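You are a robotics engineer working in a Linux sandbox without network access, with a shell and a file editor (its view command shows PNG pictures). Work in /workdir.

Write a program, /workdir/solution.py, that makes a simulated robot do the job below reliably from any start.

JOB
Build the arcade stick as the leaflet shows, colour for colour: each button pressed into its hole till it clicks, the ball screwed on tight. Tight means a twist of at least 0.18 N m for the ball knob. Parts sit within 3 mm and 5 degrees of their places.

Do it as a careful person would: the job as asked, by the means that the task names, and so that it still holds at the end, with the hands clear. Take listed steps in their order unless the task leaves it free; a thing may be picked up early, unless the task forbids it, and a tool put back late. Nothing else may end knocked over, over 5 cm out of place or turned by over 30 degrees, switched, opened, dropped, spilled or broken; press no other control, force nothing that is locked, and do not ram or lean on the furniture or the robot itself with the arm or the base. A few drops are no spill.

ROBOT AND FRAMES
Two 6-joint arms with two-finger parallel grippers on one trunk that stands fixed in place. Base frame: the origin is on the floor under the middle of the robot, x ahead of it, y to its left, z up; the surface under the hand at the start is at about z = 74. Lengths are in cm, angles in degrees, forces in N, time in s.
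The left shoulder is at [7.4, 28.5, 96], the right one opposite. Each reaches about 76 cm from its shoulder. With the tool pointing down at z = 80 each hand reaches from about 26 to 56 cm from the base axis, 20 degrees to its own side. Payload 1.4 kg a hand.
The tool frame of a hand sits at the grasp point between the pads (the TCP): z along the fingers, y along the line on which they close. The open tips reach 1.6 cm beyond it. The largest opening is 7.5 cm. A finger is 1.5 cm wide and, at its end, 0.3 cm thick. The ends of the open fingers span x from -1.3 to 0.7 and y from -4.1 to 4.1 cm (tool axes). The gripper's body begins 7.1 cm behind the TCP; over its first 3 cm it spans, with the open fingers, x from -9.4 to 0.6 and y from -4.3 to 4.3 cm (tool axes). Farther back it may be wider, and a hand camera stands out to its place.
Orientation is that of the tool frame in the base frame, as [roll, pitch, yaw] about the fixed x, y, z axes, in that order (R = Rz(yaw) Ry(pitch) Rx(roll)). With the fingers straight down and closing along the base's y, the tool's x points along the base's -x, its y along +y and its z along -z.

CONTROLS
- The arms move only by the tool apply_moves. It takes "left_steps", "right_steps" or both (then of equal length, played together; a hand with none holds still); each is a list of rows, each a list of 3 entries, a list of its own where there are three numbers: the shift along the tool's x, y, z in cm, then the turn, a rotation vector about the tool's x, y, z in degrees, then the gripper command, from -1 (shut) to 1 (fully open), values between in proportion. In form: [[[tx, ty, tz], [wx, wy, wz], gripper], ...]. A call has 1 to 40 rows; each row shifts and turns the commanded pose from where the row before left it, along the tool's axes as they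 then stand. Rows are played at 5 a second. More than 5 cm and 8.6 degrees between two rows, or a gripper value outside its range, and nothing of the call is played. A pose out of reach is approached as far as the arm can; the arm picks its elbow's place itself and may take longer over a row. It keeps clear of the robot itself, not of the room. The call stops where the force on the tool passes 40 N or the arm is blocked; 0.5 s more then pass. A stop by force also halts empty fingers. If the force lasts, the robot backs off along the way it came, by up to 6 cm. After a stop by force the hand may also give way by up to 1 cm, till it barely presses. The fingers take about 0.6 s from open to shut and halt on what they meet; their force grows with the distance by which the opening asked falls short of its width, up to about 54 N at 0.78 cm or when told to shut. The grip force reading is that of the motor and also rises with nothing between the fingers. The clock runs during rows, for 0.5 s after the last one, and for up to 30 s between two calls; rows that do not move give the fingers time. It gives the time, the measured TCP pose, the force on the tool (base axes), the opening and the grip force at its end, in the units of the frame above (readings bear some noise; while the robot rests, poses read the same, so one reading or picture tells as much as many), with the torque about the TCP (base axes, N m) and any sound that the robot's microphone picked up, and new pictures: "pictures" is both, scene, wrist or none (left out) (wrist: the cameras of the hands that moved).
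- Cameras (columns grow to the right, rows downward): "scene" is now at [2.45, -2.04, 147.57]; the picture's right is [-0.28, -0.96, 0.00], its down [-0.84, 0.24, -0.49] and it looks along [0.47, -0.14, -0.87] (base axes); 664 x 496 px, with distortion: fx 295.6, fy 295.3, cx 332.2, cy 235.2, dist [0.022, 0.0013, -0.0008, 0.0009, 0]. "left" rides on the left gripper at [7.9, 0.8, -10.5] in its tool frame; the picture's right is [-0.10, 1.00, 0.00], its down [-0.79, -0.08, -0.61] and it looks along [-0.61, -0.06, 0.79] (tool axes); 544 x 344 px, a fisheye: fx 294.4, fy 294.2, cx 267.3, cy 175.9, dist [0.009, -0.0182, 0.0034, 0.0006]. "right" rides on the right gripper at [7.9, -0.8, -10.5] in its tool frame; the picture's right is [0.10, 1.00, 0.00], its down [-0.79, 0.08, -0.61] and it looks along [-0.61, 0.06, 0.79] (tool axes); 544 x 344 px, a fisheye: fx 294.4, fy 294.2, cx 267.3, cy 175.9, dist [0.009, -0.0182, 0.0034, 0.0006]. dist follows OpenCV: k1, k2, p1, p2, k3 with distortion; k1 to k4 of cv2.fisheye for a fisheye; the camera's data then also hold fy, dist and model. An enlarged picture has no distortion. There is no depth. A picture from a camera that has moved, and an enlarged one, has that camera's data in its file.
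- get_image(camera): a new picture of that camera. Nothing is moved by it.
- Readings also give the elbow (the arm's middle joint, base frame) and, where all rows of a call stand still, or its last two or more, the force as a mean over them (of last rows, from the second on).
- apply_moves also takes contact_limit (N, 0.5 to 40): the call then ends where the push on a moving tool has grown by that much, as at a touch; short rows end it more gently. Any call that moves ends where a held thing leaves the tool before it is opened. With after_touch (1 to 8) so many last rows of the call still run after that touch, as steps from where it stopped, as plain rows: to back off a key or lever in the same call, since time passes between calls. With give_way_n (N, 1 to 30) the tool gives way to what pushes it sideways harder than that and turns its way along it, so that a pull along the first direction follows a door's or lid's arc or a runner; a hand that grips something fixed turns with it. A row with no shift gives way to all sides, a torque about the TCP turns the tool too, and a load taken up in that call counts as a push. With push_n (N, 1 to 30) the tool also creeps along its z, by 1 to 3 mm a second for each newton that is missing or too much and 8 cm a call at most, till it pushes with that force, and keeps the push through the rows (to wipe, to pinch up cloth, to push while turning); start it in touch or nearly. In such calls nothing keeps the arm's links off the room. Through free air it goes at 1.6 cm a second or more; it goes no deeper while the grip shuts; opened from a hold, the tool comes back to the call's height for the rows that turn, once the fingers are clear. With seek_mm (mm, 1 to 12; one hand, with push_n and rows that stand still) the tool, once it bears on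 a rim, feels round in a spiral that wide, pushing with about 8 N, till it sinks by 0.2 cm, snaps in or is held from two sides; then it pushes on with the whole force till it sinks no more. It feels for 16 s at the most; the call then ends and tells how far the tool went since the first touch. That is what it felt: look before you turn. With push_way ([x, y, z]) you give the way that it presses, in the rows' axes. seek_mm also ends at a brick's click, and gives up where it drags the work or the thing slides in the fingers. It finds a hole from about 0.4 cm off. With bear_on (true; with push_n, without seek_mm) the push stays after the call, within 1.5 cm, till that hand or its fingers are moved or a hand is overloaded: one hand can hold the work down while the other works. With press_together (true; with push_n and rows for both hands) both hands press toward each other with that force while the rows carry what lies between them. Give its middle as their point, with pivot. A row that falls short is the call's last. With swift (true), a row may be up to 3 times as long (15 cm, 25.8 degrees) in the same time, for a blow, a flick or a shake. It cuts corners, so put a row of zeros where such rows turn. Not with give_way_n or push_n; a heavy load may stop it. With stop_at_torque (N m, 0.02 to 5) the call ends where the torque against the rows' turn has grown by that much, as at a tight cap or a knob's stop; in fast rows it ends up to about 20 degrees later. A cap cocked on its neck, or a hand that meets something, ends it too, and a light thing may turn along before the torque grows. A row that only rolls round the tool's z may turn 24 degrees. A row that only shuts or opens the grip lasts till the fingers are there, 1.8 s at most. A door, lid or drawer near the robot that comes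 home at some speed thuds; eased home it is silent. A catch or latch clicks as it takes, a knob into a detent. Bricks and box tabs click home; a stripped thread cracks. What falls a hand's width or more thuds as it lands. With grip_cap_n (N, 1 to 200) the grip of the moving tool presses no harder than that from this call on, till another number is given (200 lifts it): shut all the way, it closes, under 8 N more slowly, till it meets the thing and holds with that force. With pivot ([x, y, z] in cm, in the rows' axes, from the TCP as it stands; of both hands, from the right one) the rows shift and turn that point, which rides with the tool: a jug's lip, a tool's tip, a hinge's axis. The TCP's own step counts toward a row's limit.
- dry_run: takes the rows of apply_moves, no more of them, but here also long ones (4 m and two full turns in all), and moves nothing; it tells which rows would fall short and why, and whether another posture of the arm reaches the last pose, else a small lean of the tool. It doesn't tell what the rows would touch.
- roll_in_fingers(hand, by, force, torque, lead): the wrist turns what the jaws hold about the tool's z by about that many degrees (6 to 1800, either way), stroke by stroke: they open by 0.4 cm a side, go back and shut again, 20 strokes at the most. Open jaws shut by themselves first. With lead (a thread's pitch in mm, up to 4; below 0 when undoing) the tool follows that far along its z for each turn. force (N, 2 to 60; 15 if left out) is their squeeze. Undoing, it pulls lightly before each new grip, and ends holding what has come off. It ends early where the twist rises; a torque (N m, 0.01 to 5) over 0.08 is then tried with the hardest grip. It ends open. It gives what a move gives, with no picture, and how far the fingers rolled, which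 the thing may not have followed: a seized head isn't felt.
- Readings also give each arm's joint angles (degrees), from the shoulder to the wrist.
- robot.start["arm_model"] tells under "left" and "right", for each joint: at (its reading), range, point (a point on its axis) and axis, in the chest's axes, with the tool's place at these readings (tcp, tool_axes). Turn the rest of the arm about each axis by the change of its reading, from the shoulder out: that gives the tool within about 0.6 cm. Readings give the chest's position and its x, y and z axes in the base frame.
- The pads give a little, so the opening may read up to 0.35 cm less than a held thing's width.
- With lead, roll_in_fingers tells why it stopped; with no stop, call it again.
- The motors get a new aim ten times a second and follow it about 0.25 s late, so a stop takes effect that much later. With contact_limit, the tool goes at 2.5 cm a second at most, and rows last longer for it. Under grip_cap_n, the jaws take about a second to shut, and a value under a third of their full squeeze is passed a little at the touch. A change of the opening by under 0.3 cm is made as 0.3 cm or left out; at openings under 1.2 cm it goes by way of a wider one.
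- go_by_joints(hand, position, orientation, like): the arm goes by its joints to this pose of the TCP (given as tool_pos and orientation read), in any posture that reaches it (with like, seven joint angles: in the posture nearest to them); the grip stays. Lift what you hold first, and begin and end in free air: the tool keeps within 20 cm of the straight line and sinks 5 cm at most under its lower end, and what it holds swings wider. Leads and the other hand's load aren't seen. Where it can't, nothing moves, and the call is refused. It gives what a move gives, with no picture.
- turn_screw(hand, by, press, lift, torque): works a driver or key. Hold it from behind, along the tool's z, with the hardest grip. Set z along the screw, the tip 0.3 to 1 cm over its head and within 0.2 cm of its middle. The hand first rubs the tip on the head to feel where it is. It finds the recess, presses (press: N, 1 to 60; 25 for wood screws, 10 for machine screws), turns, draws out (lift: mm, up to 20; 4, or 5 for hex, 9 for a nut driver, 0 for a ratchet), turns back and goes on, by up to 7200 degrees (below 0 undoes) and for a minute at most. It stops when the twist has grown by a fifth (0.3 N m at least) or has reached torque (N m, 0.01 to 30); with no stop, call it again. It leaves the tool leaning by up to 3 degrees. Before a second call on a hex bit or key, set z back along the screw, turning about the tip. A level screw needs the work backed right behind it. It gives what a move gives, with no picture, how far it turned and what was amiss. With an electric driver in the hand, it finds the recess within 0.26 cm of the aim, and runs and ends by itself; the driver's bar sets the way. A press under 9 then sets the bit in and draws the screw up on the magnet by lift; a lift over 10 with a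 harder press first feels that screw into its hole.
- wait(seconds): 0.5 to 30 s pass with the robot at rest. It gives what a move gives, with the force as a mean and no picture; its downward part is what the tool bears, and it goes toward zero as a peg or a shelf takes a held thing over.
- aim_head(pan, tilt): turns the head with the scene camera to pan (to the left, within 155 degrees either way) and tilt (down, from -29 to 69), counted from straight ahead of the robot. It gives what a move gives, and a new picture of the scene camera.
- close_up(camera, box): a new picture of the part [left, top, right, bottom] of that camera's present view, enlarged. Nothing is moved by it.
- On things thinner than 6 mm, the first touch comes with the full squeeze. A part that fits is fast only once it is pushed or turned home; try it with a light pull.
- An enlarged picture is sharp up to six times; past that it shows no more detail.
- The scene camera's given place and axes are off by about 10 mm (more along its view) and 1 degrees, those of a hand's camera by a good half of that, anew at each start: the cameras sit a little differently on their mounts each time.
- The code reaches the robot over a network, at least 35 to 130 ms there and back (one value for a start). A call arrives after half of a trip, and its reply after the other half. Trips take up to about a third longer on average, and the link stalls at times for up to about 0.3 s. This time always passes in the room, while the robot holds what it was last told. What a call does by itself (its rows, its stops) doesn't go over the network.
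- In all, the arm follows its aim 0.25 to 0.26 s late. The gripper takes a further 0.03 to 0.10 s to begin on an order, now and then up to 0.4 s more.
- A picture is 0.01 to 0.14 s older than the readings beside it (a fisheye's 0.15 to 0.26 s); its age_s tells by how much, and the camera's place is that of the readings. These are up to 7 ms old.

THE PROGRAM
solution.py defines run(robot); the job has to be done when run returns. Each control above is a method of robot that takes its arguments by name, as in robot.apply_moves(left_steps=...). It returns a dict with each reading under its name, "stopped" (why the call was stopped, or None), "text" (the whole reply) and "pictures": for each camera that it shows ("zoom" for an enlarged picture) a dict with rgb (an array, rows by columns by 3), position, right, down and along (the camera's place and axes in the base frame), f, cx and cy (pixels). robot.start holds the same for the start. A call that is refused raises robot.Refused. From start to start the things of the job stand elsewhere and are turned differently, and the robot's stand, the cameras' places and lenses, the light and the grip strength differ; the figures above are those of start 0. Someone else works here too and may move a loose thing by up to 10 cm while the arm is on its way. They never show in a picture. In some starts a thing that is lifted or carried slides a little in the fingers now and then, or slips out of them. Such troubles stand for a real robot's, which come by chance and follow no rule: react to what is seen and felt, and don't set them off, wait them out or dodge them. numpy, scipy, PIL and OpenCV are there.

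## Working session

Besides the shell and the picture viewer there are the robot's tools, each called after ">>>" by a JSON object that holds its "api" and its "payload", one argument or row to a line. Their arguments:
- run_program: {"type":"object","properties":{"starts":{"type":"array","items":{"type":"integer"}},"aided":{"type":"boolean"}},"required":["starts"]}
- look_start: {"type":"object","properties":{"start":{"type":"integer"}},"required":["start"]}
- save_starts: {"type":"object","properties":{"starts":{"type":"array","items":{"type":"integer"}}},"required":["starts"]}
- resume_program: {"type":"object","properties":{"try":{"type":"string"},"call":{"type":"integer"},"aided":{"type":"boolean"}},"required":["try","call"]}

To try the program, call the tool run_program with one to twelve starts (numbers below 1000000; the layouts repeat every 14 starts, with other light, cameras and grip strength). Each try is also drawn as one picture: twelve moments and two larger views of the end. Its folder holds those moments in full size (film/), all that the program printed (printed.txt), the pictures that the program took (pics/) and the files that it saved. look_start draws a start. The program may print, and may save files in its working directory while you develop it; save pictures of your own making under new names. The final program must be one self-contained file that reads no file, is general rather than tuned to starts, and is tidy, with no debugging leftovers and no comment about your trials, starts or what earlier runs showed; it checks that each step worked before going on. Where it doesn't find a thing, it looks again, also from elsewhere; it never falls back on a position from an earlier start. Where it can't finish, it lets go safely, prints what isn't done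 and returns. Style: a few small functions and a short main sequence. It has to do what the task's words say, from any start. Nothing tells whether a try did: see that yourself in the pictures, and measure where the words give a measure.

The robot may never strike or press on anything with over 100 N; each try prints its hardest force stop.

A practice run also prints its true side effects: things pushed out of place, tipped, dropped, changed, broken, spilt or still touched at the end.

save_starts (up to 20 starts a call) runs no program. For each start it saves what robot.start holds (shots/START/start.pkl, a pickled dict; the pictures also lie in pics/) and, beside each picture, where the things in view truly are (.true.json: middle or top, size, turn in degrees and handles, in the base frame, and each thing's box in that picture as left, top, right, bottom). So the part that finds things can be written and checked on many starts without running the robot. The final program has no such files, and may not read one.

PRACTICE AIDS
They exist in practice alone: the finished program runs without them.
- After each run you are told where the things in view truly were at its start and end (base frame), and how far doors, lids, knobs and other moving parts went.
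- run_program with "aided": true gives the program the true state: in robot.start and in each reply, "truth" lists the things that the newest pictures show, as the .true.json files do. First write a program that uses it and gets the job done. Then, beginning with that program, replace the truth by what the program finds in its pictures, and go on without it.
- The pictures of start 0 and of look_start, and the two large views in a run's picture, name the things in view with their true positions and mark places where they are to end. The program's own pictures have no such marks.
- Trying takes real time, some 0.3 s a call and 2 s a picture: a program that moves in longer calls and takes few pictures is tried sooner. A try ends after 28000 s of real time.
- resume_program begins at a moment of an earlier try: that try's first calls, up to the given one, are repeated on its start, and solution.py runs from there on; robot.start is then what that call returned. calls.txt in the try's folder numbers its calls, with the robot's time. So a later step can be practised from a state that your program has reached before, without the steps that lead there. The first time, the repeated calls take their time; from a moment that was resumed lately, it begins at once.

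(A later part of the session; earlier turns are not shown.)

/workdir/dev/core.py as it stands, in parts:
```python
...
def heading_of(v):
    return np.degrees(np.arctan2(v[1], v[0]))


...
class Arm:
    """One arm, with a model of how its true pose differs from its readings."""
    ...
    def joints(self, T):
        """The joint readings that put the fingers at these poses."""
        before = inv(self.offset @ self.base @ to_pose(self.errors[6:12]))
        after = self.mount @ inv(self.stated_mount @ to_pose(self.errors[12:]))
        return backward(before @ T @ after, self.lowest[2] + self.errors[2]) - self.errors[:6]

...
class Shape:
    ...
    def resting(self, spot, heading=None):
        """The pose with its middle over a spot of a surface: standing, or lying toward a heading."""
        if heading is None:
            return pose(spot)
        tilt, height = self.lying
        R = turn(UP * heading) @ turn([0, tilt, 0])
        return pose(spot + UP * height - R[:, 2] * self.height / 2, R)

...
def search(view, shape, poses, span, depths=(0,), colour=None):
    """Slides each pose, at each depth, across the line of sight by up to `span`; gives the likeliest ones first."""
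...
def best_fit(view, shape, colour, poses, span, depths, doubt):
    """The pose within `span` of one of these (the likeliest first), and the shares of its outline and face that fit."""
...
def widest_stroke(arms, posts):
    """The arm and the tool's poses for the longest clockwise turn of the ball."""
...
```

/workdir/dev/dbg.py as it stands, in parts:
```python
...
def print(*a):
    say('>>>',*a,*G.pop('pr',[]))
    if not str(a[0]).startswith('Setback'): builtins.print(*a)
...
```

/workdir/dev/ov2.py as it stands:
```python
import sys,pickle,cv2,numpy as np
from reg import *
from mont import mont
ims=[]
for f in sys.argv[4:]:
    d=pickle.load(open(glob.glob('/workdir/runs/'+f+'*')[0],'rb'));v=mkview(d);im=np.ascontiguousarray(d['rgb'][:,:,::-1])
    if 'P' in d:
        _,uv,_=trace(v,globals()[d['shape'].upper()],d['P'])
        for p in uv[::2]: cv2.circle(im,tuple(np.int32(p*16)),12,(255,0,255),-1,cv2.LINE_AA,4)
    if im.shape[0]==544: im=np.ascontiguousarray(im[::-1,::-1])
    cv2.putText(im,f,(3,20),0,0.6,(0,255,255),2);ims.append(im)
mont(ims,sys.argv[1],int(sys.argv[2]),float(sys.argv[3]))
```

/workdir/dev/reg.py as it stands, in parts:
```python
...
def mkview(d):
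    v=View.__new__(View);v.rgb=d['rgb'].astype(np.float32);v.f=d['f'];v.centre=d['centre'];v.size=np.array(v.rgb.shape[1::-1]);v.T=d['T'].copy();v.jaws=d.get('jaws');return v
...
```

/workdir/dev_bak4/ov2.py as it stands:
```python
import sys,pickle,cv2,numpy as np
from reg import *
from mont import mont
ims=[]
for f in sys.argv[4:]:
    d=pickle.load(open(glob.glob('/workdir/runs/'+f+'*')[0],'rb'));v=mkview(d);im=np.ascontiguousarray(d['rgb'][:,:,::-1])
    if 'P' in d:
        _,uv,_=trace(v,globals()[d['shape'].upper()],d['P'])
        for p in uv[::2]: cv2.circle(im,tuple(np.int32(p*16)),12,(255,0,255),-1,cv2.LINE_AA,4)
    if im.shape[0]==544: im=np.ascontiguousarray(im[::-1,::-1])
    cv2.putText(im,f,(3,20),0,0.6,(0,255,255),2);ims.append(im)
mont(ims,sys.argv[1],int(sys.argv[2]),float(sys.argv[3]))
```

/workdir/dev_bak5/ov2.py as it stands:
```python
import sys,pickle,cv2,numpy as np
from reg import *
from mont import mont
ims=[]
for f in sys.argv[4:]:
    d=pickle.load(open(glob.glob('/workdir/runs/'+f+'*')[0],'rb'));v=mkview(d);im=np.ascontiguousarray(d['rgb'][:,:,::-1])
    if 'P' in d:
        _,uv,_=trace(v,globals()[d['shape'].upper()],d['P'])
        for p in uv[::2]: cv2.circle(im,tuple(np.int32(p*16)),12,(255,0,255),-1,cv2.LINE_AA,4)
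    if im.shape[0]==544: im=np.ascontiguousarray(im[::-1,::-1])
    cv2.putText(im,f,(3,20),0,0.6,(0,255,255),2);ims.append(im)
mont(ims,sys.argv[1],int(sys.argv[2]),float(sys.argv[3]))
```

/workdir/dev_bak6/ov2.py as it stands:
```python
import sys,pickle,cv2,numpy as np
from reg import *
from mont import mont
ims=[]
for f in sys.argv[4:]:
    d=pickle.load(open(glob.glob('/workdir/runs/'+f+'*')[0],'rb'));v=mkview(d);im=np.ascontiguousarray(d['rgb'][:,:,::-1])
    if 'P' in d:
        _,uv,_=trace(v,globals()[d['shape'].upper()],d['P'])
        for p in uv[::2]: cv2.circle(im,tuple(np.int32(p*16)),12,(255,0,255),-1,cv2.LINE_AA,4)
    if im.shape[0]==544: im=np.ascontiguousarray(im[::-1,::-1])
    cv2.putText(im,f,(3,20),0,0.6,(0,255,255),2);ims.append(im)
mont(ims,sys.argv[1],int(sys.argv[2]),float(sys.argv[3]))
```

```bash
cd /workdir/runs; for s in 74 75 82; do echo == $s; grep -B9 -A3 "feel EXC" 037_start$s/dbg.txt | cut -c1-420; done; for s in 73 87; do echo == $s; grep -B7 -A3 "Setback: the left arm was stopped" 037_start$s/dbg.txt | cut -c1-330; done
```

```text
== 74
    k17 find_part yellow button OK 0.90 0.91 [-13.15 -22.71  -3.65] d [ 0.01  0.06 -0.05] tilt 0.2 
    picked tool [-13.83 -22.86  -2.3 ] dq [-0.16  0.57 -0.08 -0.06  0.05 -0.2 ] F [-1.3, 0.2, 1.9] w 3.2 22.3
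    k18 find_panel marks 307 cam z 7.8 
      offset [-0.15 -0.03 -0.08] [-0.04  0.27  0.08]
    k19 find_hold yellow button OK 0.91 0.95 [ 2.82 -2.91  4.24] d [ 0.05 -0.    0.07] tilt 0.4 
    k20 find_panel marks 325 cam z 6.0 
      offset [-0.16 -0.01 -0.07] [-0.05  0.26  0.08]
    k21 find_hold yellow button OK 0.92 0.95 [ 2.79 -2.84  2.52] d [-0. -0.  0.] tilt 0.4 
   !! 167 apply_moves ['stopped in row 1 (right hand): the force on the tool passed its limit at 40 N (the readings are from after the stop); the commanded pose is now the measured one']
    feel EXC 18 foot [ 0.   -0.15 -0.42] | 1.6(0.4) 1.3(0.4) 1.1(0.5) 0.9(0.4) 0.6(0.4) 0.6(0.7) 0.5(0.6) 0.5(0.4) 0.5(0.5) 0.5(0.4,0.5:2) 0.5(0.2,1:4) 0.5(0.2,1.5:3) 0.5(0.1,2:4) 0.5(0.3,2.5:5) 0.5(0.3,3:6) 0.5(0.3,3.5:4) 0.4(0.4,4:5)
    feel 1.52 12 foot [ 0.49 -0.03  1.69] | 2.3(1.0) 2.2(0.5) 1.9(0.5) 1.6(0.3) 1.6(0.1) 1.5(1.4) 1.5(2.1) 1.5(2.5) 1.5(2.4,0.5:4) 1.5(2.5,1:2) 1.5(2.2,1.5:0)
>>> Setback: the right arm was stopped (stopped in row 1 (right hand): the force on the tool passed its limit at 40 N (the readings are from after the stop); the commanded pose is now the measured one). 5:2[-13.2 -22.7  -1.9]
    k0 find_case marks 565 cam z 70.1 [-0.04 -0.    0.    0.01 -0.05 -0.  ]
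== 75
    k45 find_part white button OK 0.89 0.97 [-12.86  22.48  -3.68] d [ 0.03  0.05 -0.08] tilt 0.2 
    picked tool [-13.41  21.86  -2.67] dq [ 0.01  0.54  0.06 -0.05  0.18  0.26] F [-3.0, -5.1, 1.7] w 3.21 23.1
    k46 find_panel marks 304 cam z 7.4 
      offset [-0.01  0.01 -0.02] [ 0.04  0.1  -0.05]
    k47 find_hold white button OK 0.88 0.97 [ 2.16 -9.86  4.68] d [0.07 0.04 0.26] tilt 1.0 
    k48 find_panel marks 314 cam z 5.3 
      offset [-0.04  0.01 -0.03] [ 0.07  0.09 -0.14]
    k49 find_hold white button OK 0.90 0.97 [  2.   -10.15   2.49] d [ 0.01 -0.   -0.01] tilt 0.7 
   !! 271 apply_moves ['stopped in row 1 (right hand): the force on the tool passed its limit at 40 N (the readings are from after the stop); the commanded pose is now the measured one']
    feel EXC 16 foot [-0.    0.01 -0.01] | 1.5(0.2) 1.3(0.4) 1.1(0.2) 0.8(0.4) 0.5(0.4) 0.5(0.4) 0.5(0.3) 0.5(0.4) 0.5(0.4,0.5:4) 0.4(0.4,1:5) 0.5(0.2,1.5:5) 0.4(0.1,2:4) 0.4(0.2,2.5:6) 0.4(0.3,3:8) 0.3(0.4,3.5:7)
    feel 1.48 15 foot [0.29 0.45 1.55] | 2.5(0.4) 2.2(0.7) 2.0(0.5) 1.6(0.6) 1.6(0.3) 1.6(0.4) 1.6(0.7) 1.6(1.3,0.5:3) 1.5(1.3,1:4) 1.5(2.5,0.5:3) 1.4(4.5,1:2) 1.5(4.8,0.5:-0) 1.5(4.7,1:-1) 1.5(3.6,1.5:0)
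>>> Setback: the right arm was stopped (stopped in row 1 (right hand): the force on the tool passed its limit at 40 N (the readings are from after the stop); the commanded pose is now the measured one). 4:2[-12.5  22.3  -1.9]
    k0 find_case marks 565 cam z 68.0 [-0.02 -0.01  0.   -0.    0.01 -0.02]
== 82
    k85 find_part yellow button OK 0.85 0.93 [-14.07  22.17  -3.68] d [-0.08  0.1  -0.08] tilt 0.2 
    picked tool [-14.19  21.43  -2.37] dq [-0.17  0.67  0.39 -0.35  0.39 -0.07] F [-2.3, -2.2, 2.0] w 3.2 22.5
    k86 find_panel marks 314 cam z 7.3 
      offset [-0.03  0.01  0.11] [-0.    0.06 -0.1 ]
    k87 find_hold yellow button OK 0.80 0.82 [-1.95 -8.96  4.35] d [0.06 0.03 0.15] tilt 0.3 
    k88 find_panel marks 250 cam z 5.4 
      offset [-0.05 -0.01  0.14] [-0.03  0.13 -0.18]
    k89 find_hold yellow button OK 0.88 0.82 [-1.96 -9.57  2.42] d [-0.01 -0.    0.01] tilt 0.2 
   !! 483 apply_moves ['stopped in row 1 (right hand): the force on the tool passed its limit at 40 N (the readings are from after the stop); the commanded pose is now the measured one']
    feel EXC 20 foot [-0.02 -0.02 -0.2 ] | 1.4(0.9) 1.0(0.5) 0.8(0.9) 0.6(0.7) 0.5(0.7) 0.5(0.7) 0.5(0.8) 0.5(0.7) 0.4(0.5,0.5:7) 0.4(0.5) 0.4(0.4,0.5:6) 0.4(0.4,1:8) 0.3(0.3,1.5:7) 0.3(0.3,2:9) 0.3(0.3,2.5:8) 0.3(0.4,3:9) 0.3(0.4,3.5:8) 0.2(0.5,4:9) 0.2(0.4,4.5:9)
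    feel 1.44 11 foot [-0.01  0.15  1.8 ] | 2.2(1.3) 2.2(2.2) 2.2(2.5) 1.7(0.9) 1.6(1.2) 1.6(1.1) 1.6(1.1) 1.5(1.4,0.5:2) 1.5(1.2,1:2) 1.4(1.2,1.5:3)
>>> Setback: the right arm was stopped (stopped in row 1 (right hand): the force on the tool passed its limit at 40 N (the readings are from after the stop); the commanded pose is now the measured one). 5:3[-13.9  22.   -1.6]
    k0 find_case marks 509 cam z 68.5 [-0.03 -0.01 -0.    0.01 -0.   -0.02]
== 73
    k151 find_part blue ball OK 0.90 0.66 [0.04 7.81 4.83] d [ 0.02  0.   -0.01] tilt 0.4 
    stroke 0.04 17 25 0.12 tool [-0.05  7.9   5.16] dq [-0.18  1.46 -1.02  1.55 -0.31  1.62] F [-4.0, 1.4, 1.6] w 3.31 21.5
    stroke 0.39 17 25 0.38 tool [-0.24  8.2   4.72] dq [-0.12  1.22 -0.54 -0.14 -1.3   1.74] F [-13.9, 4.3, 1.7] w 3.33 20.6
    k152 find_part blue ball OK 0.97 0.67 [0.07 7.81 4.77] d [ 0.05  0.   -0.07] tilt 1.5 
    stroke 0.38 6 36 0.47 tool [-0.47  7.85  5.04] dq [ 0.47  0.83  0.45 -1.2  -4.01  1.75] F [-3.7, -0.5, 4.2] w 3.27 35.0
    k153 find_part blue ball OK 0.91 0.67 [-0.03  7.8   4.87] d [-0.05 -0.    0.03] tilt 0.5 
   !! 913 apply_moves ["left hand out of reach, approached as far as the arm can: row 1 (row 1: the arm can't take that pose from this posture; short by 0.0 cm and 4.0 degrees)"]
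>>> Setback: the left arm was stopped (out of reach).
== blue ball [0.  7.8 0. ] call 914 t 1536.3 wall 2367
    k0 find_case marks 439 cam z 68.2 [-0.14  0.09 -0.    0.   -0.01  0.19]
    k154 seated blue ball OK 0.75 0.92 [0.01 7.8  4.25] d [0.01 0.   0.08] tilt 0.1 
  stroke left 18 56
    k155 find_part blue ball OK 0.89 0.72 [-0.12  7.82  4.3 ] d [-0.13  0.02  0.05] tilt 0.2 
    k156 find_part blue ball OK 0.93 0.70 [-0.05  7.79  4.23] d [-0.06 -0.01 -0.02] tilt 0.5 
   !! 930 apply_moves ["left hand out of reach, approached as far as the arm can: row 1 (row 1: the arm can't take that pose from this posture; short by 0.0 cm and 3.0 degrees)"]
>>> Setback: the left arm was stopped (out of reach).
== blue ball [0.  7.8 0. ] call 931 t 1568.4 wall 2414
    k0 find_case marks 439 cam z 68.2 [-0.   -0.   -0.   -0.    0.    0.02]
    k157 seated blue ball OK 0.74 0.94 [0.01 7.8  4.25] d [0.01 0.   0.08] tilt 0.0 
== 87
    stroke 0.08 17 25 0.1 tool [-0.22  7.82  5.09] dq [ 0.3   1.47 -1.21  1.08 -0.15  1.93] F [-9.9, 2.8, 1.5] w 3.3 21.7
    stroke 0.06 17 25 0.05 tool [-0.24  7.83  5.02] dq [ 0.17  1.48 -1.01  1.53  0.14  2.11] F [-9.2, 2.3, 2.3] w 3.33 21.7
    k144 find_part blue ball OK 0.87 0.86 [0.07 7.8  4.8 ] d [ 0.05  0.   -0.05] tilt 0.5 
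    stroke 0.09 17 25 0.13 tool [-0.23  7.89  5.  ] dq [ 0.21  1.18 -0.76  0.6  -0.04  1.72] F [-13.1, 4.9, 2.1] w 3.35 21.7
    stroke 0.15 17 25 0.16 tool [-0.32  8.04  4.76] dq [ 0.09  1.7  -1.15  1.23 -0.    1.84] F [-4.4, 0.8, 0.9] w 3.35 22.5
    k145 find_part blue ball OK 0.95 0.89 [0.02 7.78 4.8 ] d [-0.01 -0.02 -0.05] tilt 0.4 
   !! 882 apply_moves ["left hand out of reach, approached as far as the arm can: row 1 (row 1: the arm can't take that pose from this posture; short by 0.0 cm and 3.0 degrees)"]
>>> Setback: the left arm was stopped (out of reach).
== blue ball [0.  7.8 0. ] call 883 t 1385.3 wall 2188
    k0 find_case marks 429 cam z 69.2 [-0.08  0.06 -0.01  0.01 -0.01  0.11]
    k146 seated blue ball OK 0.86 0.99 [0.03 7.79 4.35] d [ 0.03 -0.01  0.18] tilt 0.2 
```

```bash
cd /workdir/dev; grep -h "feel" ../runs/037_start7[04]/dbg.txt | cut -c1-330; cat > x.py <<'E'
from core import *
import pickle,sys
np.set_printoptions(precision=1,suppress=True,linewidth=200)
def load(f):
    d=pickle.load(open('/workdir/runs/'+f,'rb'));A=[]
    for v in d['arms']:
        a=Arm.__new__(Arm);a.__dict__.update(v);A.append(a)
    return d,A
for f in ('037_start73/ck914.pkl','037_start87/ck883.pkl'):
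    d,A=load(f)
    for a in A: a.offset=np.eye(4)
    arm,tools=widest_stroke(A,d['posts'])
    print(f,arm.side,arm.errors[:6],arm.lowest,arm.sent);print(arm.joints(tools)[[0,1,2,4,8,12,-1]])
E
python3 x.py
```

```text
    feel -0.32 17 foot [-0.04 -0.02 -0.23] | 1.7(1.1) 1.4(0.2) 1.2(0.6) 1.0(0.4) 0.6(0.3) 0.6(0.3) 0.6(0.3) 0.6(0.2) 0.6(0.2,0.5:4) 0.6(0.2,1:3) 0.5(0.4,1.5:2) 0.5(0.3,1:4) 0.5(0.2,1.5:4) 0.5(0.4,2:4) 0.5(0.3,2.5:3) -0.3(1.9,3:3)
    feel -0.41 12 foot [-0.01 -0.1  -0.42] | 1.7(1.1) 1.3(0.4) 1.2(0.5) 0.9(1.0) 0.6(0.9) 0.6(0.4) 0.5(0.5) 0.5(0.5) 0.5(0.8,0.5:4) 0.5(0.9,1:2) -0.4(1.3,1.5:2)
    feel -0.08 10 foot [ 0.   -0.03 -0.07] | 1.5(0.4) 1.2(0.6) 1.0(0.6) 0.7(0.5) 0.6(0.7) 0.5(0.6) 0.5(0.7) 0.5(0.7) -0.1(0.5,0.5:-0)
    feel -0.25 19 foot [-0.02 -0.   -0.22] | 1.4(1.2) 1.2(0.8) 0.9(1.0) 0.9(1.1) 0.6(0.9) 0.6(0.8) 0.6(0.5) 0.5(0.3,0.5:4) 0.5(0.6) 0.5(0.3,0.5:4) 0.5(0.3,1:3) 0.5(0.0,1.5:3) 0.5(0.1,2:4) 0.5(0.3,2.5:5) 0.4(0.3,3:4) 0.4(0.4,3.5:5) 0.4(0.5,4:6) -0.3(1.7,4.5:5)
    feel -0.31 11 foot [-0.08 -0.04 -0.3 ] | 1.6(1.6) 1.3(0.9) 1.0(1.4) 0.8(0.8) 0.6(0.7) 0.6(0.6) 0.6(0.6) 0.5(0.7) 0.5(0.7) -0.3(0.8,0.5:-0)
    feel 0.02 13 foot [ 0.01 -0.11 -0.03] | 1.6(0.7) 1.3(1.0) 1.1(0.8) 0.7(0.8) 0.7(1.2) 0.6(1.0) 0.6(0.8) 0.6(0.7) 0.5(0.7,0.5:4) 0.5(1.3) 0.5(1.0,0.5:3) 0.0(1.3,1:0)
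    feel 0.03 8 foot [-0.1  -0.07 -0.15] | 1.4(0.8) 1.3(1.0) 1.0(0.7) 0.8(0.6) 0.6(0.7) 0.4(0.6) 0.0(0.7)
    feel -0.0 10 foot [-0.1   0.04 -0.08] | 1.5(1.3) 1.1(1.3) 0.8(0.9) 0.6(0.3) 0.6(0.2) 0.6(0.1) 0.6(0.1) 0.6(0.2) -0.0(0.7,0.5:1)
    feel 0.07 19 foot [ 0.07 -0.04  0.09] | 3.2(0.8) 2.9(0.2) 2.9(0.9) 2.6(0.2) 2.4(0.6) 2.4(0.3) 2.4(0.5) 1.8(1.9,0.5:1) 1.6(1.1) 1.4(0.9) 1.2(1.0) 0.9(0.6) 0.7(0.9) 0.6(0.9) 0.5(0.7) 0.3(0.8) 0.1(0.6) 0.1(0.9)
    feel -0.1 15 foot [-0.06 -0.11 -0.16] | 2.9(2.0) 2.7(1.3) 2.4(0.5) 2.4(0.5) 2.2(0.4) 1.9(0.4) 1.6(0.4) 1.4(0.3) 1.3(0.7) 1.3(0.7) 0.7(1.8,0.5:-2) 0.5(1.5) 0.2(1.2) -0.1(1.1)
    feel 0.1 10 foot [0.02 0.08 0.13] | 1.2(0.7) 0.9(0.8) 0.5(1.1) 0.4(0.7) 0.4(1.1) 0.2(0.9) 0.1(0.8) 0.1(0.6) 0.1(0.6,0.5:5)
    feel -0.41 19 foot [ 0.04 -0.03 -0.34] | 1.3(0.6) 1.2(0.8) 0.9(1.0) 0.7(0.6) 0.6(1.3) 0.6(1.3) 0.6(1.5) 0.6(1.4) 0.6(1.4,0.5:4) 0.6(1.0,1:4) 0.6(0.9,1.5:4) 0.5(0.7,2:5) 0.5(0.7,1.5:3) 0.5(0.5,2:5) 0.5(0.5,2.5:5) 0.5(0.5,3:6) 0.5(0.6,3.5:7) -0.4(1.9,4:3)
    feel EXC 18 foot [ 0.   -0.15 -0.42] | 1.6(0.4) 1.3(0.4) 1.1(0.5) 0.9(0.4) 0.6(0.4) 0.6(0.7) 0.5(0.6) 0.5(0.4) 0.5(0.5) 0.5(0.4,0.5:2) 0.5(0.2,1:4) 0.5(0.2,1.5:3) 0.5(0.1,2:4) 0.5(0.3,2.5:5) 0.5(0.3,3:6) 0.5(0.3,3.5:4) 0.4(0.4,4:5)
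    feel 1.52 12 foot [ 0.49 -0.03  1.69] | 2.3(1.0) 2.2(0.5) 1.9(0.5) 1.6(0.3) 1.6(0.1) 1.5(1.4) 1.5(2.1) 1.5(2.5) 1.5(2.4,0.5:4) 1.5(2.5,1:2) 1.5(2.2,1.5:0)
    feel -0.39 19 foot [-0.01  0.05 -0.28] | 1.6(0.7) 1.4(0.7) 1.1(0.6) 0.9(0.5) 0.7(0.7) 0.6(0.6) 0.5(0.7) 0.6(0.7) 0.5(0.8,0.5:4) 0.5(1.0,1:5) 0.5(1.0,1.5:4) 0.5(0.8,2:4) 0.5(0.8,2.5:5) 0.4(0.8,3:5) 0.5(0.6,2.5:4) 0.4(0.4,3:5) 0.4(0.4,3.5:5) -0.4(1.2,4:4)
    feel -0.34 14 foot [ 0.03 -0.03 -0.32] | 1.6(0.5) 1.4(1.0) 1.0(0.7) 0.8(0.6) 0.6(0.9) 0.6(0.9) 0.5(0.8) 0.5(0.8) 0.5(0.8,0.5:2) 0.5(0.6,1:2) 0.5(0.4,1.5:3) 0.5(0.3,2:3) -0.3(1.1,2.5:2)
    feel -0.31 15 foot [ 0.08 -0.04 -0.29] | 1.3(1.1) 1.0(0.8) 0.8(0.1) 0.8(1.1) 0.6(0.6) 0.6(0.5) 0.5(0.6) 0.5(0.6) 0.5(0.6,0.5:1) 0.5(0.6,1:2) 0.5(0.4,1.5:4) 0.4(0.3,2:3) 0.1(0.8,1.5:-0) -0.3(0.7,1:0)
    feel 0.01 8 foot [-0.01  0.02 -0.11] | 1.6(0.1) 1.2(0.3) 1.0(0.6) 0.7(0.4) 0.4(0.4) 0.1(0.3) 0.0(0.3)
    feel -0.43 15 foot [-0.04  0.1  -0.36] | 1.4(0.5) 1.4(0.2) 1.1(0.1) 0.9(0.4) 0.6(0.4) 0.5(0.3) 0.5(0.4) 0.5(0.4) 0.5(0.3,0.5:4) 0.5(0.5,1:5) 0.5(0.5,1.5:4) 0.4(0.5,2:5) 0.4(0.6,2.5:5) -0.4(0.8,3:3)
    feel -0.34 19 foot [-0.02  0.01 -0.3 ] | 1.4(1.3) 1.2(1.2) 1.1(1.3) 0.8(1.3) 0.7(1.4) 0.6(1.2) 0.6(1.1) 0.6(0.3,0.5:2) 0.6(0.3,1:3) 0.5(0.3,1.5:4) 0.5(0.4,2:4) 0.5(0.4,2.5:5) 0.5(0.7,3:7) 0.5(0.7,3.5:7) 0.5(0.8,4:8) 0.5(1.0,4.5:7) 0.5(1.0,5:8) -0.3w(1.5,5:5)
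    feel 0.08 8 foot [-0.04 -0.06  0.01] | 1.7(0.9) 1.4(0.2) 1.1(1.1) 0.7(1.4) 0.6(0.5) 0.2(0.5) 0.1(0.5)
    feel 0.94 15 foot [ 0.04 -0.09  1.  ] | 2.4(0.7) 2.1(0.6) 1.6(1.0) 1.5(1.2) 1.0(2.0) 1.0(0.7) 1.0(2.0) 1.0(2.4) 1.0(2.5) 1.0(1.3,0.5:-3) 0.9(0.3,1:1) 1.0(0.4,0.5:-1) 1.0(0.4,1:-1) 0.9(0.4,1.5:0)
    feel 0.07 14 foot [-0.01 -0.04  0.06] | 3.0(0.7) 2.5(0.9) 2.5(0.3) 2.2(0.5) 2.0(0.3) 1.8(0.3) 1.5(0.2) 1.2(0.4) 1.2(0.6) 0.8(0.2) 0.6(0.2) 0.2(0.2) 0.1(0.3)
    feel 0.09 15 foot [ 0.02 -0.03 -0.07] | 2.8(1.5) 2.7(1.2) 2.5(1.7) 2.3(1.1) 2.0(1.0) 1.8(0.8) 1.5(1.1) 1.4(0.3) 1.1(0.3) 1.0(0.6) 0.7(0.6) 0.3(1.2) 0.3(0.4) 0.1(0.6)
    feel 0.09 6 foot [-0.04 -0.02  0.1 ] | 1.2(0.3) 0.9(0.6) 0.5(0.9) 0.3(0.5) 0.1(0.4)
037_start73/ck914.pkl left [ 0.5  0.4  0.3 -0.2 -2.   0.2] [-123.  -63.   33.  -86.  -83. -116.] [-32.2  54.6  73.7  -5.9  20.9  -9.7]
[[-35.8  65.9  46.4  24.1  41.1 -34.4]
 [-35.1  62.5  53.8  17.   37.1 -29.3]
 [-34.3  59.9  59.3  11.4  32.8 -24.6]
 [-32.5  56.5  66.9   3.5  23.7 -16.3]
 [-28.3  53.8  72.9  -2.9   4.   -1.9]
 [-24.1  55.6  69.1   1.  -15.9  12.2]
 [-19.8  66.5  45.3  24.8 -38.1  34.3]]
037_start87/ck883.pkl left [ 0.4  0.3  0.2  0.1 -2.2 -0.4] [-123.  -63.   33.  -86.  -83. -116.] [-32.2  53.2  78.5 -13.2  20.5  -8.8]
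[[-36.1  66.3  46.4  23.3  42.  -33.7]
 [-35.4  62.7  54.   16.   37.9 -28.6]
 [-34.6  60.1  59.7  10.3  33.6 -24. ]
 [-32.8  56.6  67.5   2.2  24.4 -15.7]
 [-28.5  53.8  73.9  -4.6   4.5  -1.4]
 [-24.1  55.4  70.4  -1.  -15.8  12.4]
 [-19.8  66.   47.3  22.3 -38.3  34.3]]
```

```bash
cd /workdir/dev; grep -n "green" ../runs/037_start81/dbg.txt | cut -c1-200 | sed -n 1,40p; python3 ov2.py /tmp/a.png 3 0.9 037_start81/k061 037_start81/k062 037_start81/k064 037_start81/k066 037_start81/k067 037_start81/k069
```

```text
2:leaflet ['red', 'yellow', 'green', 'white', 'green', 'red', 'white', 'yellow'] case [58.23 -2.98 80.07]
59:== green button [ 2.8 -6.5  0. ] call 160 t 245.2 wall 412
61:    k27 seated green button none 0.34 0.00 [ 2.8  -6.47 -0.43] d [-0.    0.03  0.07] tilt 3.1 
63:    k28 inspect green button OK 0.77 0.97 [-24.05  17.77  -4.04] d [-0.13 -0.32  0.46] tilt 0.1 
64:    k29 inspect green button none 0.40 0.87 [-19.1  -27.67  -4.53] d [-0.3  -0.19 -0.03] tilt 83.2 
65:    k30 tumbled green button none 0.41 0.87 [-19.1  -27.7   -4.47] d [-0.29 -0.22  0.03] tilt 78.0 
67:    k31 find_part green button OK 0.92 0.96 [-23.97  17.95  -4.31] d [-0.11  0.08  0.19] tilt 0.5 
68:    k32 find_part green button OK 0.80 0.79 [-23.9   17.91  -4.54] d [-0.04  0.04 -0.04] tilt 0.3 
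72:    k34 find_hold green button OK 0.84 0.70 [ 2.82 -6.23  4.52] d [0.07 0.05 0.14] tilt 0.1 
75:    k36 find_hold green button OK 0.84 0.67 [ 2.7  -6.32  2.47] d [-0. -0.  0.] tilt 0.3 
78:    k37 seated green button OK 0.57 0.97 [ 2.79 -6.5  -0.36] d [-0.01 -0.    0.14] tilt 0.7 
83:== green button [ 2.8 -6.5  0. ] call 213 t 325.3 wall 527
85:    k39 seated green button OK 0.65 0.92 [ 2.78 -6.5  -0.46] d [-0.02  0.    0.04] tilt 0.9 
112:== green button [-2.3  1.4  0. ] call 270 t 413.6 wall 677
114:    k52 seated green button none 0.33 0.00 [-2.3   1.42 -0.39] d [-0.    0.02  0.11] tilt 2.9 
116:    k53 inspect green button none 0.42 0.89 [-19.13 -27.66  -4.48] d [-0.33 -0.18  0.02] tilt 83.0 
117:    k54 tumbled green button none 0.44 0.91 [-19.14 -27.68  -4.42] d [-0.33 -0.2   0.08] tilt 78.5 
119:    k55 inspect green button none 0.00 0.00 [-18.81 -24.75  -4.56] d [ 1.62  0.51 -0.06] tilt 0.0 
120:    k56 tumbled green button none 0.00 0.00 [-18.81 -24.75  -4.56] d [ 1.62  0.51 -0.06] tilt 15.0 
121:    k57 inspect green button none 0.37 0.50 [-1.63 -2.11  1.31] d [ 0.07 -0.2  -0.19] tilt 0.5 
122:    k58 tumbled green button none 0.44 0.40 [-1.35 -2.44  1.17] d [ 0.34 -0.52 -0.33] tilt 34.0 
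123:    k59 inspect green button none 0.31 0.42 [ 14.6  -52.59  -3.22] d [ 0.04 -0.34  1.28] tilt 83.6 
124:    k60 tumbled green button none 0.40 0.51 [ 14.26 -53.06  -4.19] d [-0.3  -0.8   0.31] tilt 163.5 
126:    k61 inspect green button none 0.41 0.93 [-19.55 -27.72  -4.32] d [-0.02 -0.11  0.18] tilt 83.3 
127:    k62 tumbled green button OK 0.56 0.95 [-19.58 -27.67  -4.3 ] d [-0.05 -0.06  0.2 ] tilt 89.0 
128:    k63 inspect green button none 0.39 0.46 [-0.76 -9.21  1.23] d [-0.4  -0.64 -0.27] tilt 83.3 
129:    k64 tumbled green button none 0.38 0.59 [-0.33 -8.89  0.74] d [ 0.03 -0.32 -0.76] tilt 166.7 
130:>>> Setback: no loose green button is in sight.
132:    k65 seated green button none 0.33 0.00 [-2.31  1.41 -0.38] d [-0.01  0.01  0.12] tilt 2.7 
134:    k66 inspect green button OK 0.81 0.87 [-19.28 -27.59  -4.18] d [-0.47 -0.12  0.32] tilt 83.7 
136:    k67 find_part green button none 0.13 0.02 [-19.94 -26.85  -4.73] d [-0.77  0.82 -0.33] tilt 84.4 
137:>>> Setback: the green button is not where it was.
139:    k68 seated green button none 0.31 0.00 [-2.31  1.4  -0.38] d [-0.01 -0.    0.12] tilt 2.8 
141:    k69 inspect green button OK 0.75 0.93 [-23.94 -25.21  -4.31] d [-0.33 -0.14  0.19] tilt 83.8 
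143:    k70 find_part green button OK 0.92 0.93 [-24.13 -25.31  -4.17] d [-0.22 -0.08  0.23] tilt 83.8 
144:    k71 find_part green button OK 0.81 0.88 [-23.9  -25.24  -4.44] d [ 0.01 -0.   -0.04] tilt 83.8 
148:    k72 seated green button none 0.31 0.00 [-2.31  1.4  -0.38] d [-0.01  0.    0.12] tilt 2.9 
150:    k73 inspect green button OK 0.78 0.98 [ -6.63 -10.01   1.85] d [ 0.22 -0.28  0.35] tilt 0.3 
152:    k74 find_part green button OK 0.91 0.93 [ -6.44 -10.13   1.61] d [-0.05 -0.07  0.11] tilt 0.2 
153:    k75 find_part green button OK 0.87 0.79 [ -6.42 -10.03   1.48] d [-0.04  0.03 -0.02] tilt 0.4 
```

View /tmp/a.png

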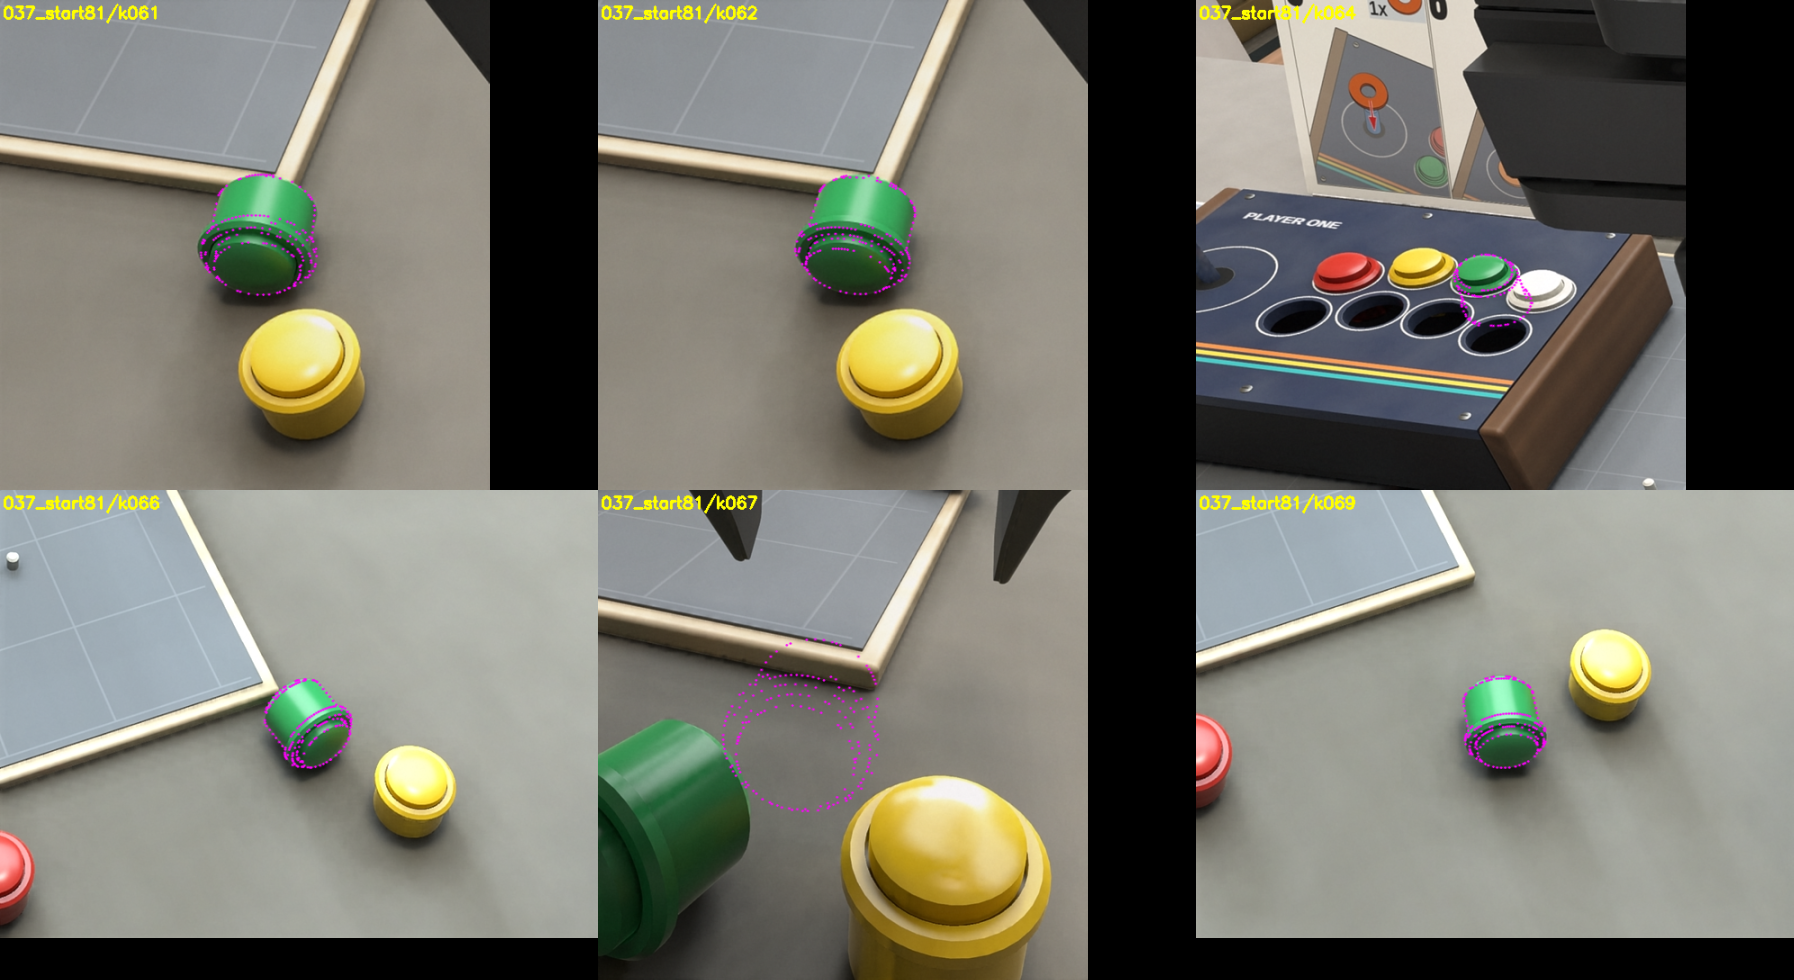

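```bash
cd /workdir/dev; cat reg.py | head -40; python3 ov2.py /tmp/a.png 2 1.2 037_start81/k053 037_start81/k054; cat sv.py; cat ed.py
```

```text
import sys,glob,re,pickle,numpy as np
from core import *
np.set_printoptions(precision=2,suppress=True,linewidth=200)
def mkview(d):
    v=View.__new__(View);v.rgb=d['rgb'].astype(np.float32);v.f=d['f'];v.centre=d['centre'];v.size=np.array(v.rgb.shape[1::-1]);v.T=d['T'].copy();v.jaws=d.get('jaws');return v
def records(pats):
    for pat in pats:
      for run in sorted(glob.glob('/workdir/runs/'+pat)):
        try: L=open(run+'/dbg.txt').read().split('\n')
        except Exception: continue
        for l in L:
            m=re.match(r'\s+k(\d+) (\w+) (\w+) (\w+) (OK|none) ([\d.]+) ([\d.]+) \[(.*?)\] d .*? tilt ([\d.]+) \(array\(\[(.*?)\]\), (\S+),',l)
            if not m: continue
            f=glob.glob(f'{run}/k{int(m[1]):03d}_*.pkl')
            if not f: continue
            yield dict(f=f[0],who=m[2],colour=m[3],shape=m[4],ok=m[5]=='OK',share=float(m[6]),cs=float(m[7]),m=np.array(m[8].split(),float),true=np.array(m[10].split(','),float),ttilt=m[11])
if __name__=='__main__':
    out=[]
    for r in records(['02[2-7]_*']):
        d=pickle.load(open(r['f'],'rb'));v=mkview(d);sh=globals()[r['shape'].upper()];T=d['P']
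        pts,uv,ac=trace(v,sh,T);per=v.f/np.linalg.norm(T[:3,3]-v.T[:3,3])
        found,good=find_edges(blur(v.rgb,.8),uv,ac,max(round(per*.04),2));good&=v.inside(uv)
        e=abs(((found-uv)*ac).sum(1));r['per']=per
        r['sh']=[((e<max(.8,per*k))&good).mean() for k in (0,.02,.03)]
        p=apply(T,sh.face(apply(inv(T),v.T[:3,3])));uv=v.pixel(p[v.shows(p)])
        r['rgb']=sample(v.rgb,uv) if len(uv) else np.zeros((1,3),np.float32)
        out.append(r)
    pickle.dump(out,open('/tmp/reg.pkl','wb'));print(len(out))
"""survey test set: first survey picture of each run (all parts at their start places)"""
from core import *
import core,glob,json,pickle,re,sys
from lay import layout
np.set_printoptions(precision=1,suppress=True,linewidth=200)
def load():
    out=[];seen=set()
    for run in sorted(glob.glob('/workdir/runs/0[2-9]*_start*')):
        s=int(re.search(r'start(\d+)',run)[1]);cks=sorted(glob.glob(run+'/ck*.pkl'),key=lambda f:int(re.search(r'ck(\d+)',f)[1]))
        if not cks or s in seen: continue
        d=pickle.load(open(cks[0],'rb'))
        if d['n']>90: continue
        for j in sorted(glob.glob(run+'/pics/*_zoom.json')):
            c=json.load(open(j))
            if c['position'][2]>140 and 500<c['f']<640:
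                c['rgb']=cv2.imread(j[:-4]+'png')[...,::-1].copy();v=View(c);v.T=d['to_case']@v.T;seen.add(s);out.append((s,v,d['to_case']));break
    return out
class Eye:
    def __init__(s,v): s.v=v
    def look(s,*a): return s.v
def truth(s):
    L=layout(s%14);c=[t for t in L if 'case' in t['name']][0];tc=inv(pose(np.r_[c['centre'][:2],80],turn(UP*(c['yaw']+90))))
    return [(t['name'].split()[-1],apply(tc,t['centre'])) for t in L if t['name'].split()[-1] in('button','sleeve','washer','knob')]
KIND={'washer':('orange',),'knob':('blue',),'sleeve':('blue',),'button':BUTTON_COLOURS}
if __name__=='__main__':
    D=load();print(len(D));nf=0
    for s,v,_ in D:
        B=survey(Eye(v),*map(float,sys.argv[1:]));T=truth(s)
        miss=[(n,p.round()) for n,p in T if not any(c in KIND[n] and np.linalg.norm((b-p)[:2])<1.8 for c,b in B)]
        false=[f'{c[0]}({b[0]:.0f},{b[1]:.0f})' for c,b in B if not any(np.linalg.norm((b-p)[:2])<2.2 for n,p in T)];nf+=len(false)
        if miss or any(f[0]!="w" for f in false): print(s,'miss',miss,'false',*false)
    print('false',nf)
def sub(f,a,b):
    s=open(f).read();assert s.count(a)==1,(f,a,s.count(a));open(f,'w').write(s.replace(a,b))
def fun(f,name,new,indent=''):
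    """replace a whole def"""
    import re
    s=open(f).read();m=re.search(r'^%sdef %s\(.*?(?=\n\n%s^%s(?:def |class |@|#|[A-Z_]+[ ,])|\n\n\n|\Z)'%(indent,name,'' if indent else r'\n',indent),s,re.S|re.M);assert m,name
    end=m.end()
    open(f,'w').write(s[:m.start()]+new.strip('\n')+('\n' if s[end:].strip()=='' and not s[end:].startswith('\n') else '')+s[end:])
```

View /tmp/a.png

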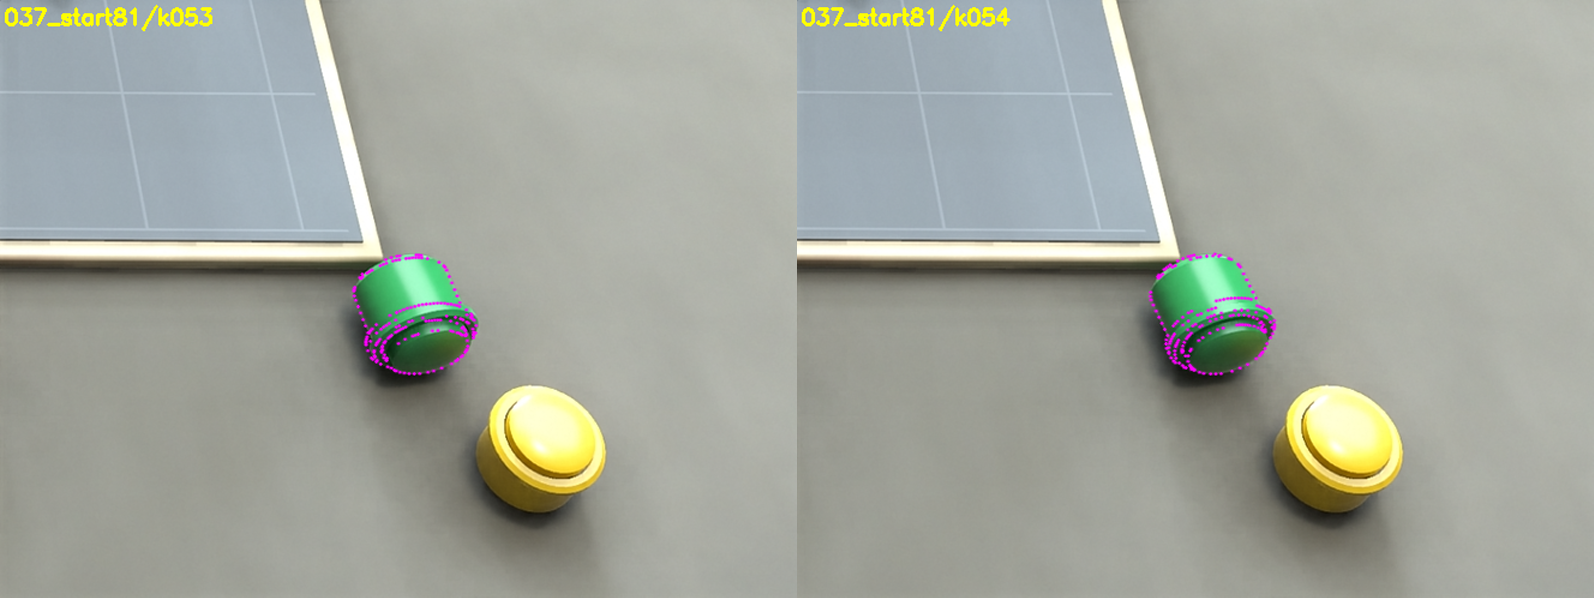

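```bash
cd /workdir/dev; export OMP_NUM_THREADS=1; cat > x.py <<'E'
from reg import *
import time
rows=[]
for run in sorted(glob.glob('/workdir/runs/03[37]_*')):
    for l in open(run+'/dbg.txt'):
        m=re.match(r'\s+k(\d+) inspect (\w+) (\w+) (OK|none) ([\d.]+) ([\d.]+) \[(.*?)\] d .*? tilt ([\d.]+)',l)
        if m and float(m[8])>60 and (m[4]=='OK' or (float(m[5])>.33 and m[2]!='white')): rows.append((run,m))
for run,m in rows:
    d=pickle.load(open(glob.glob(f'{run}/k{int(m[1]):03d}_*.pkl')[0],'rb'));v=mkview(d);sh=globals()[m[3].upper()];spot=d['poses'][0][:3,3];o=[]
    for step in (15,7.5,5):
        t=time.time()
        poses=[sh.resting(spot)]+[sh.resting(spot,a) for a in np.arange(0,360,step)]
        T,s,c=best_fit(v,sh,m[2],poses,*d['a']);o.append(f'{s:.2f} h{heading_of(T[:3,2]):.0f} {time.time()-t:.1f}s')
    print(run[-11:],m[1],m[2],m[3],m[4],*o,sep=' | ')
E
python3 x.py
```

```text
033_start60 | 98 | blue | sleeve | OK | 0.83 h-180 1.3s | 0.83 h-180 1.4s | 0.84 h0 1.7s
033_start67 | 36 | green | button | none | 0.42 h-176 1.7s | 0.80 h-171 2.1s | 0.81 h-171 2.9s
033_start67 | 64 | green | button | none | 0.38 h-176 1.9s | 0.82 h-171 2.5s | 0.82 h-171 3.0s
033_start67 | 70 | green | button | none | 0.43 h-165 1.8s | 0.81 h-171 2.3s | 0.81 h-171 2.5s
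033_start67 | 75 | green | button | none | 0.45 h-175 1.6s | 0.80 h-171 2.2s | 0.80 h-171 2.7s
033_start67 | 83 | green | button | OK | 0.80 h-171 1.6s | 0.80 h-171 2.1s | 0.80 h-171 2.6s
033_start68 | 27 | green | button | OK | 0.84 h-91 1.6s | 0.84 h-91 2.1s | 0.84 h-91 2.6s
033_start68 | 50 | green | button | OK | 0.84 h-91 1.6s | 0.84 h-91 2.0s | 0.84 h-91 2.6s
033_start69 | 3 | red | button | OK | 0.79 h-93 1.5s | 0.81 h-93 2.0s | 0.80 h-93 2.5s
033_start69 | 12 | red | button | OK | 0.81 h-93 1.5s | 0.81 h-93 1.4s | 0.81 h-93 1.8s
033_start69 | 72 | red | button | OK | 0.81 h-93 1.8s | 0.81 h-93 2.2s | 0.81 h-93 1.8s
037_start73 | 15 | yellow | button | OK | 0.77 h-89 1.0s | 0.78 h-89 1.3s | 0.78 h-89 1.7s
037_start73 | 87 | yellow | button | OK | 0.76 h-89 1.0s | 0.76 h-89 1.4s | 0.77 h-89 1.8s
037_start74 | 107 | blue | sleeve | OK | 0.83 h180 0.7s | 0.84 h180 0.8s | 0.84 h180 1.0s
037_start81 | 29 | green | button | none | 0.40 h-176 1.0s | 0.80 h-171 1.4s | 0.81 h-171 1.7s
037_start81 | 53 | green | button | none | 0.42 h-176 1.0s | 0.80 h-171 1.4s | 0.81 h-171 1.8s
037_start81 | 61 | green | button | none | 0.41 h-165 1.0s | 0.78 h-171 1.4s | 0.78 h-171 2.2s
037_start81 | 63 | green | button | none | 0.39 h43 1.5s | 0.39 h43 2.0s | 0.37 h-101 2.5s
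037_start81 | 66 | green | button | OK | 0.81 h-171 1.5s | 0.81 h-171 2.1s | 0.81 h-171 2.7s
037_start81 | 69 | green | button | OK | 0.75 h163 1.5s | 0.75 h163 2.1s | 0.75 h163 2.6s
037_start82 | 27 | green | button | OK | 0.79 h-91 1.5s | 0.79 h-91 2.0s | 0.79 h-91 2.7s
037_start82 | 50 | green | button | OK | 0.79 h-91 1.8s | 0.79 h-91 2.4s | 0.79 h-91 3.0s
037_start82 | 103 | blue | sleeve | none | 0.35 h45 1.2s | 0.35 h45 1.5s | 0.35 h45 1.7s
037_start83 | 3 | red | button | OK | 0.79 h-93 1.8s | 0.79 h-93 2.2s | 0.81 h-93 1.9s
037_start87 | 15 | yellow | button | OK | 0.79 h-89 1.1s | 0.79 h-89 1.5s | 0.80 h-89 1.9s
037_start87 | 93 | yellow | button | OK | 0.79 h-89 1.1s | 0.80 h-89 1.5s | 0.80 h-89 1.9s
```

```bash
cd /workdir/dev; cat > y.py <<'E'
import glob,cv2,numpy as np,re
np.set_printoptions(precision=2,suppress=True,linewidth=200)
def cast(rgb):
    p=rgb[::4,::4].reshape(-1,3).astype(float)
    p=p[(p.min(1)>30)&(p.max(1)<240)]
    m=np.median(p/p.mean(1,keepdims=True),0);return np.log(m[[0,2]]/m[1])
seen=set();R=[];S=[]
for run in sorted(glob.glob('../runs/0[23]*'))+sorted(glob.glob('../shots/*')):
    s=re.search(r'(\d+)$',run)[1]
    if s in seen: continue
    try:
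        fs=[glob.glob(run+f'/pics/*{c}.png') for c in ('000_scene','000_left','000_right')]
        fs=[f[0] for f in fs]
    except IndexError: continue
    seen.add(s)
    later=sorted(glob.glob(run+'/pics/*_scene.png'))[-1]
    R.append(np.concatenate([cast(cv2.imread(f)[...,::-1]) for f in fs+[later]]));S.append(s)
R=np.array(R);print(len(R),R.mean(0),R.std(0),sep='\n')
for k in np.argsort(-abs(R-R.mean(0)).max(1))[:8]: print(S[k],R[k])
E
python3 y.py; rm y.py
```

```text
126
[ 0.03 -0.05  0.03 -0.06  0.03 -0.06  0.03 -0.05]
[0.03 0.03 0.04 0.04 0.04 0.03 0.03 0.03]
83 [-0.01 -0.01  0.02 -0.03  0.22 -0.14 -0.01 -0.03]
8 [ 0.02  0.03 -0.09 -0.   -0.01 -0.03  0.02  0.03]
13 [ 0.03 -0.1   0.12 -0.17  0.08 -0.15  0.03 -0.1 ]
1037 [ 0.07 -0.11  0.11 -0.17  0.05 -0.1   0.07 -0.11]
1050 [ 0.04 -0.05  0.06 -0.07 -0.07 -0.01  0.04 -0.05]
1017 [ 0.06 -0.08  0.13 -0.16  0.08 -0.11  0.06 -0.08]
1053 [ 0.12 -0.07  0.05 -0.04  0.04 -0.03  0.12 -0.07]
73 [ 0.12 -0.12  0.1  -0.12  0.11 -0.1   0.12 -0.13]
```

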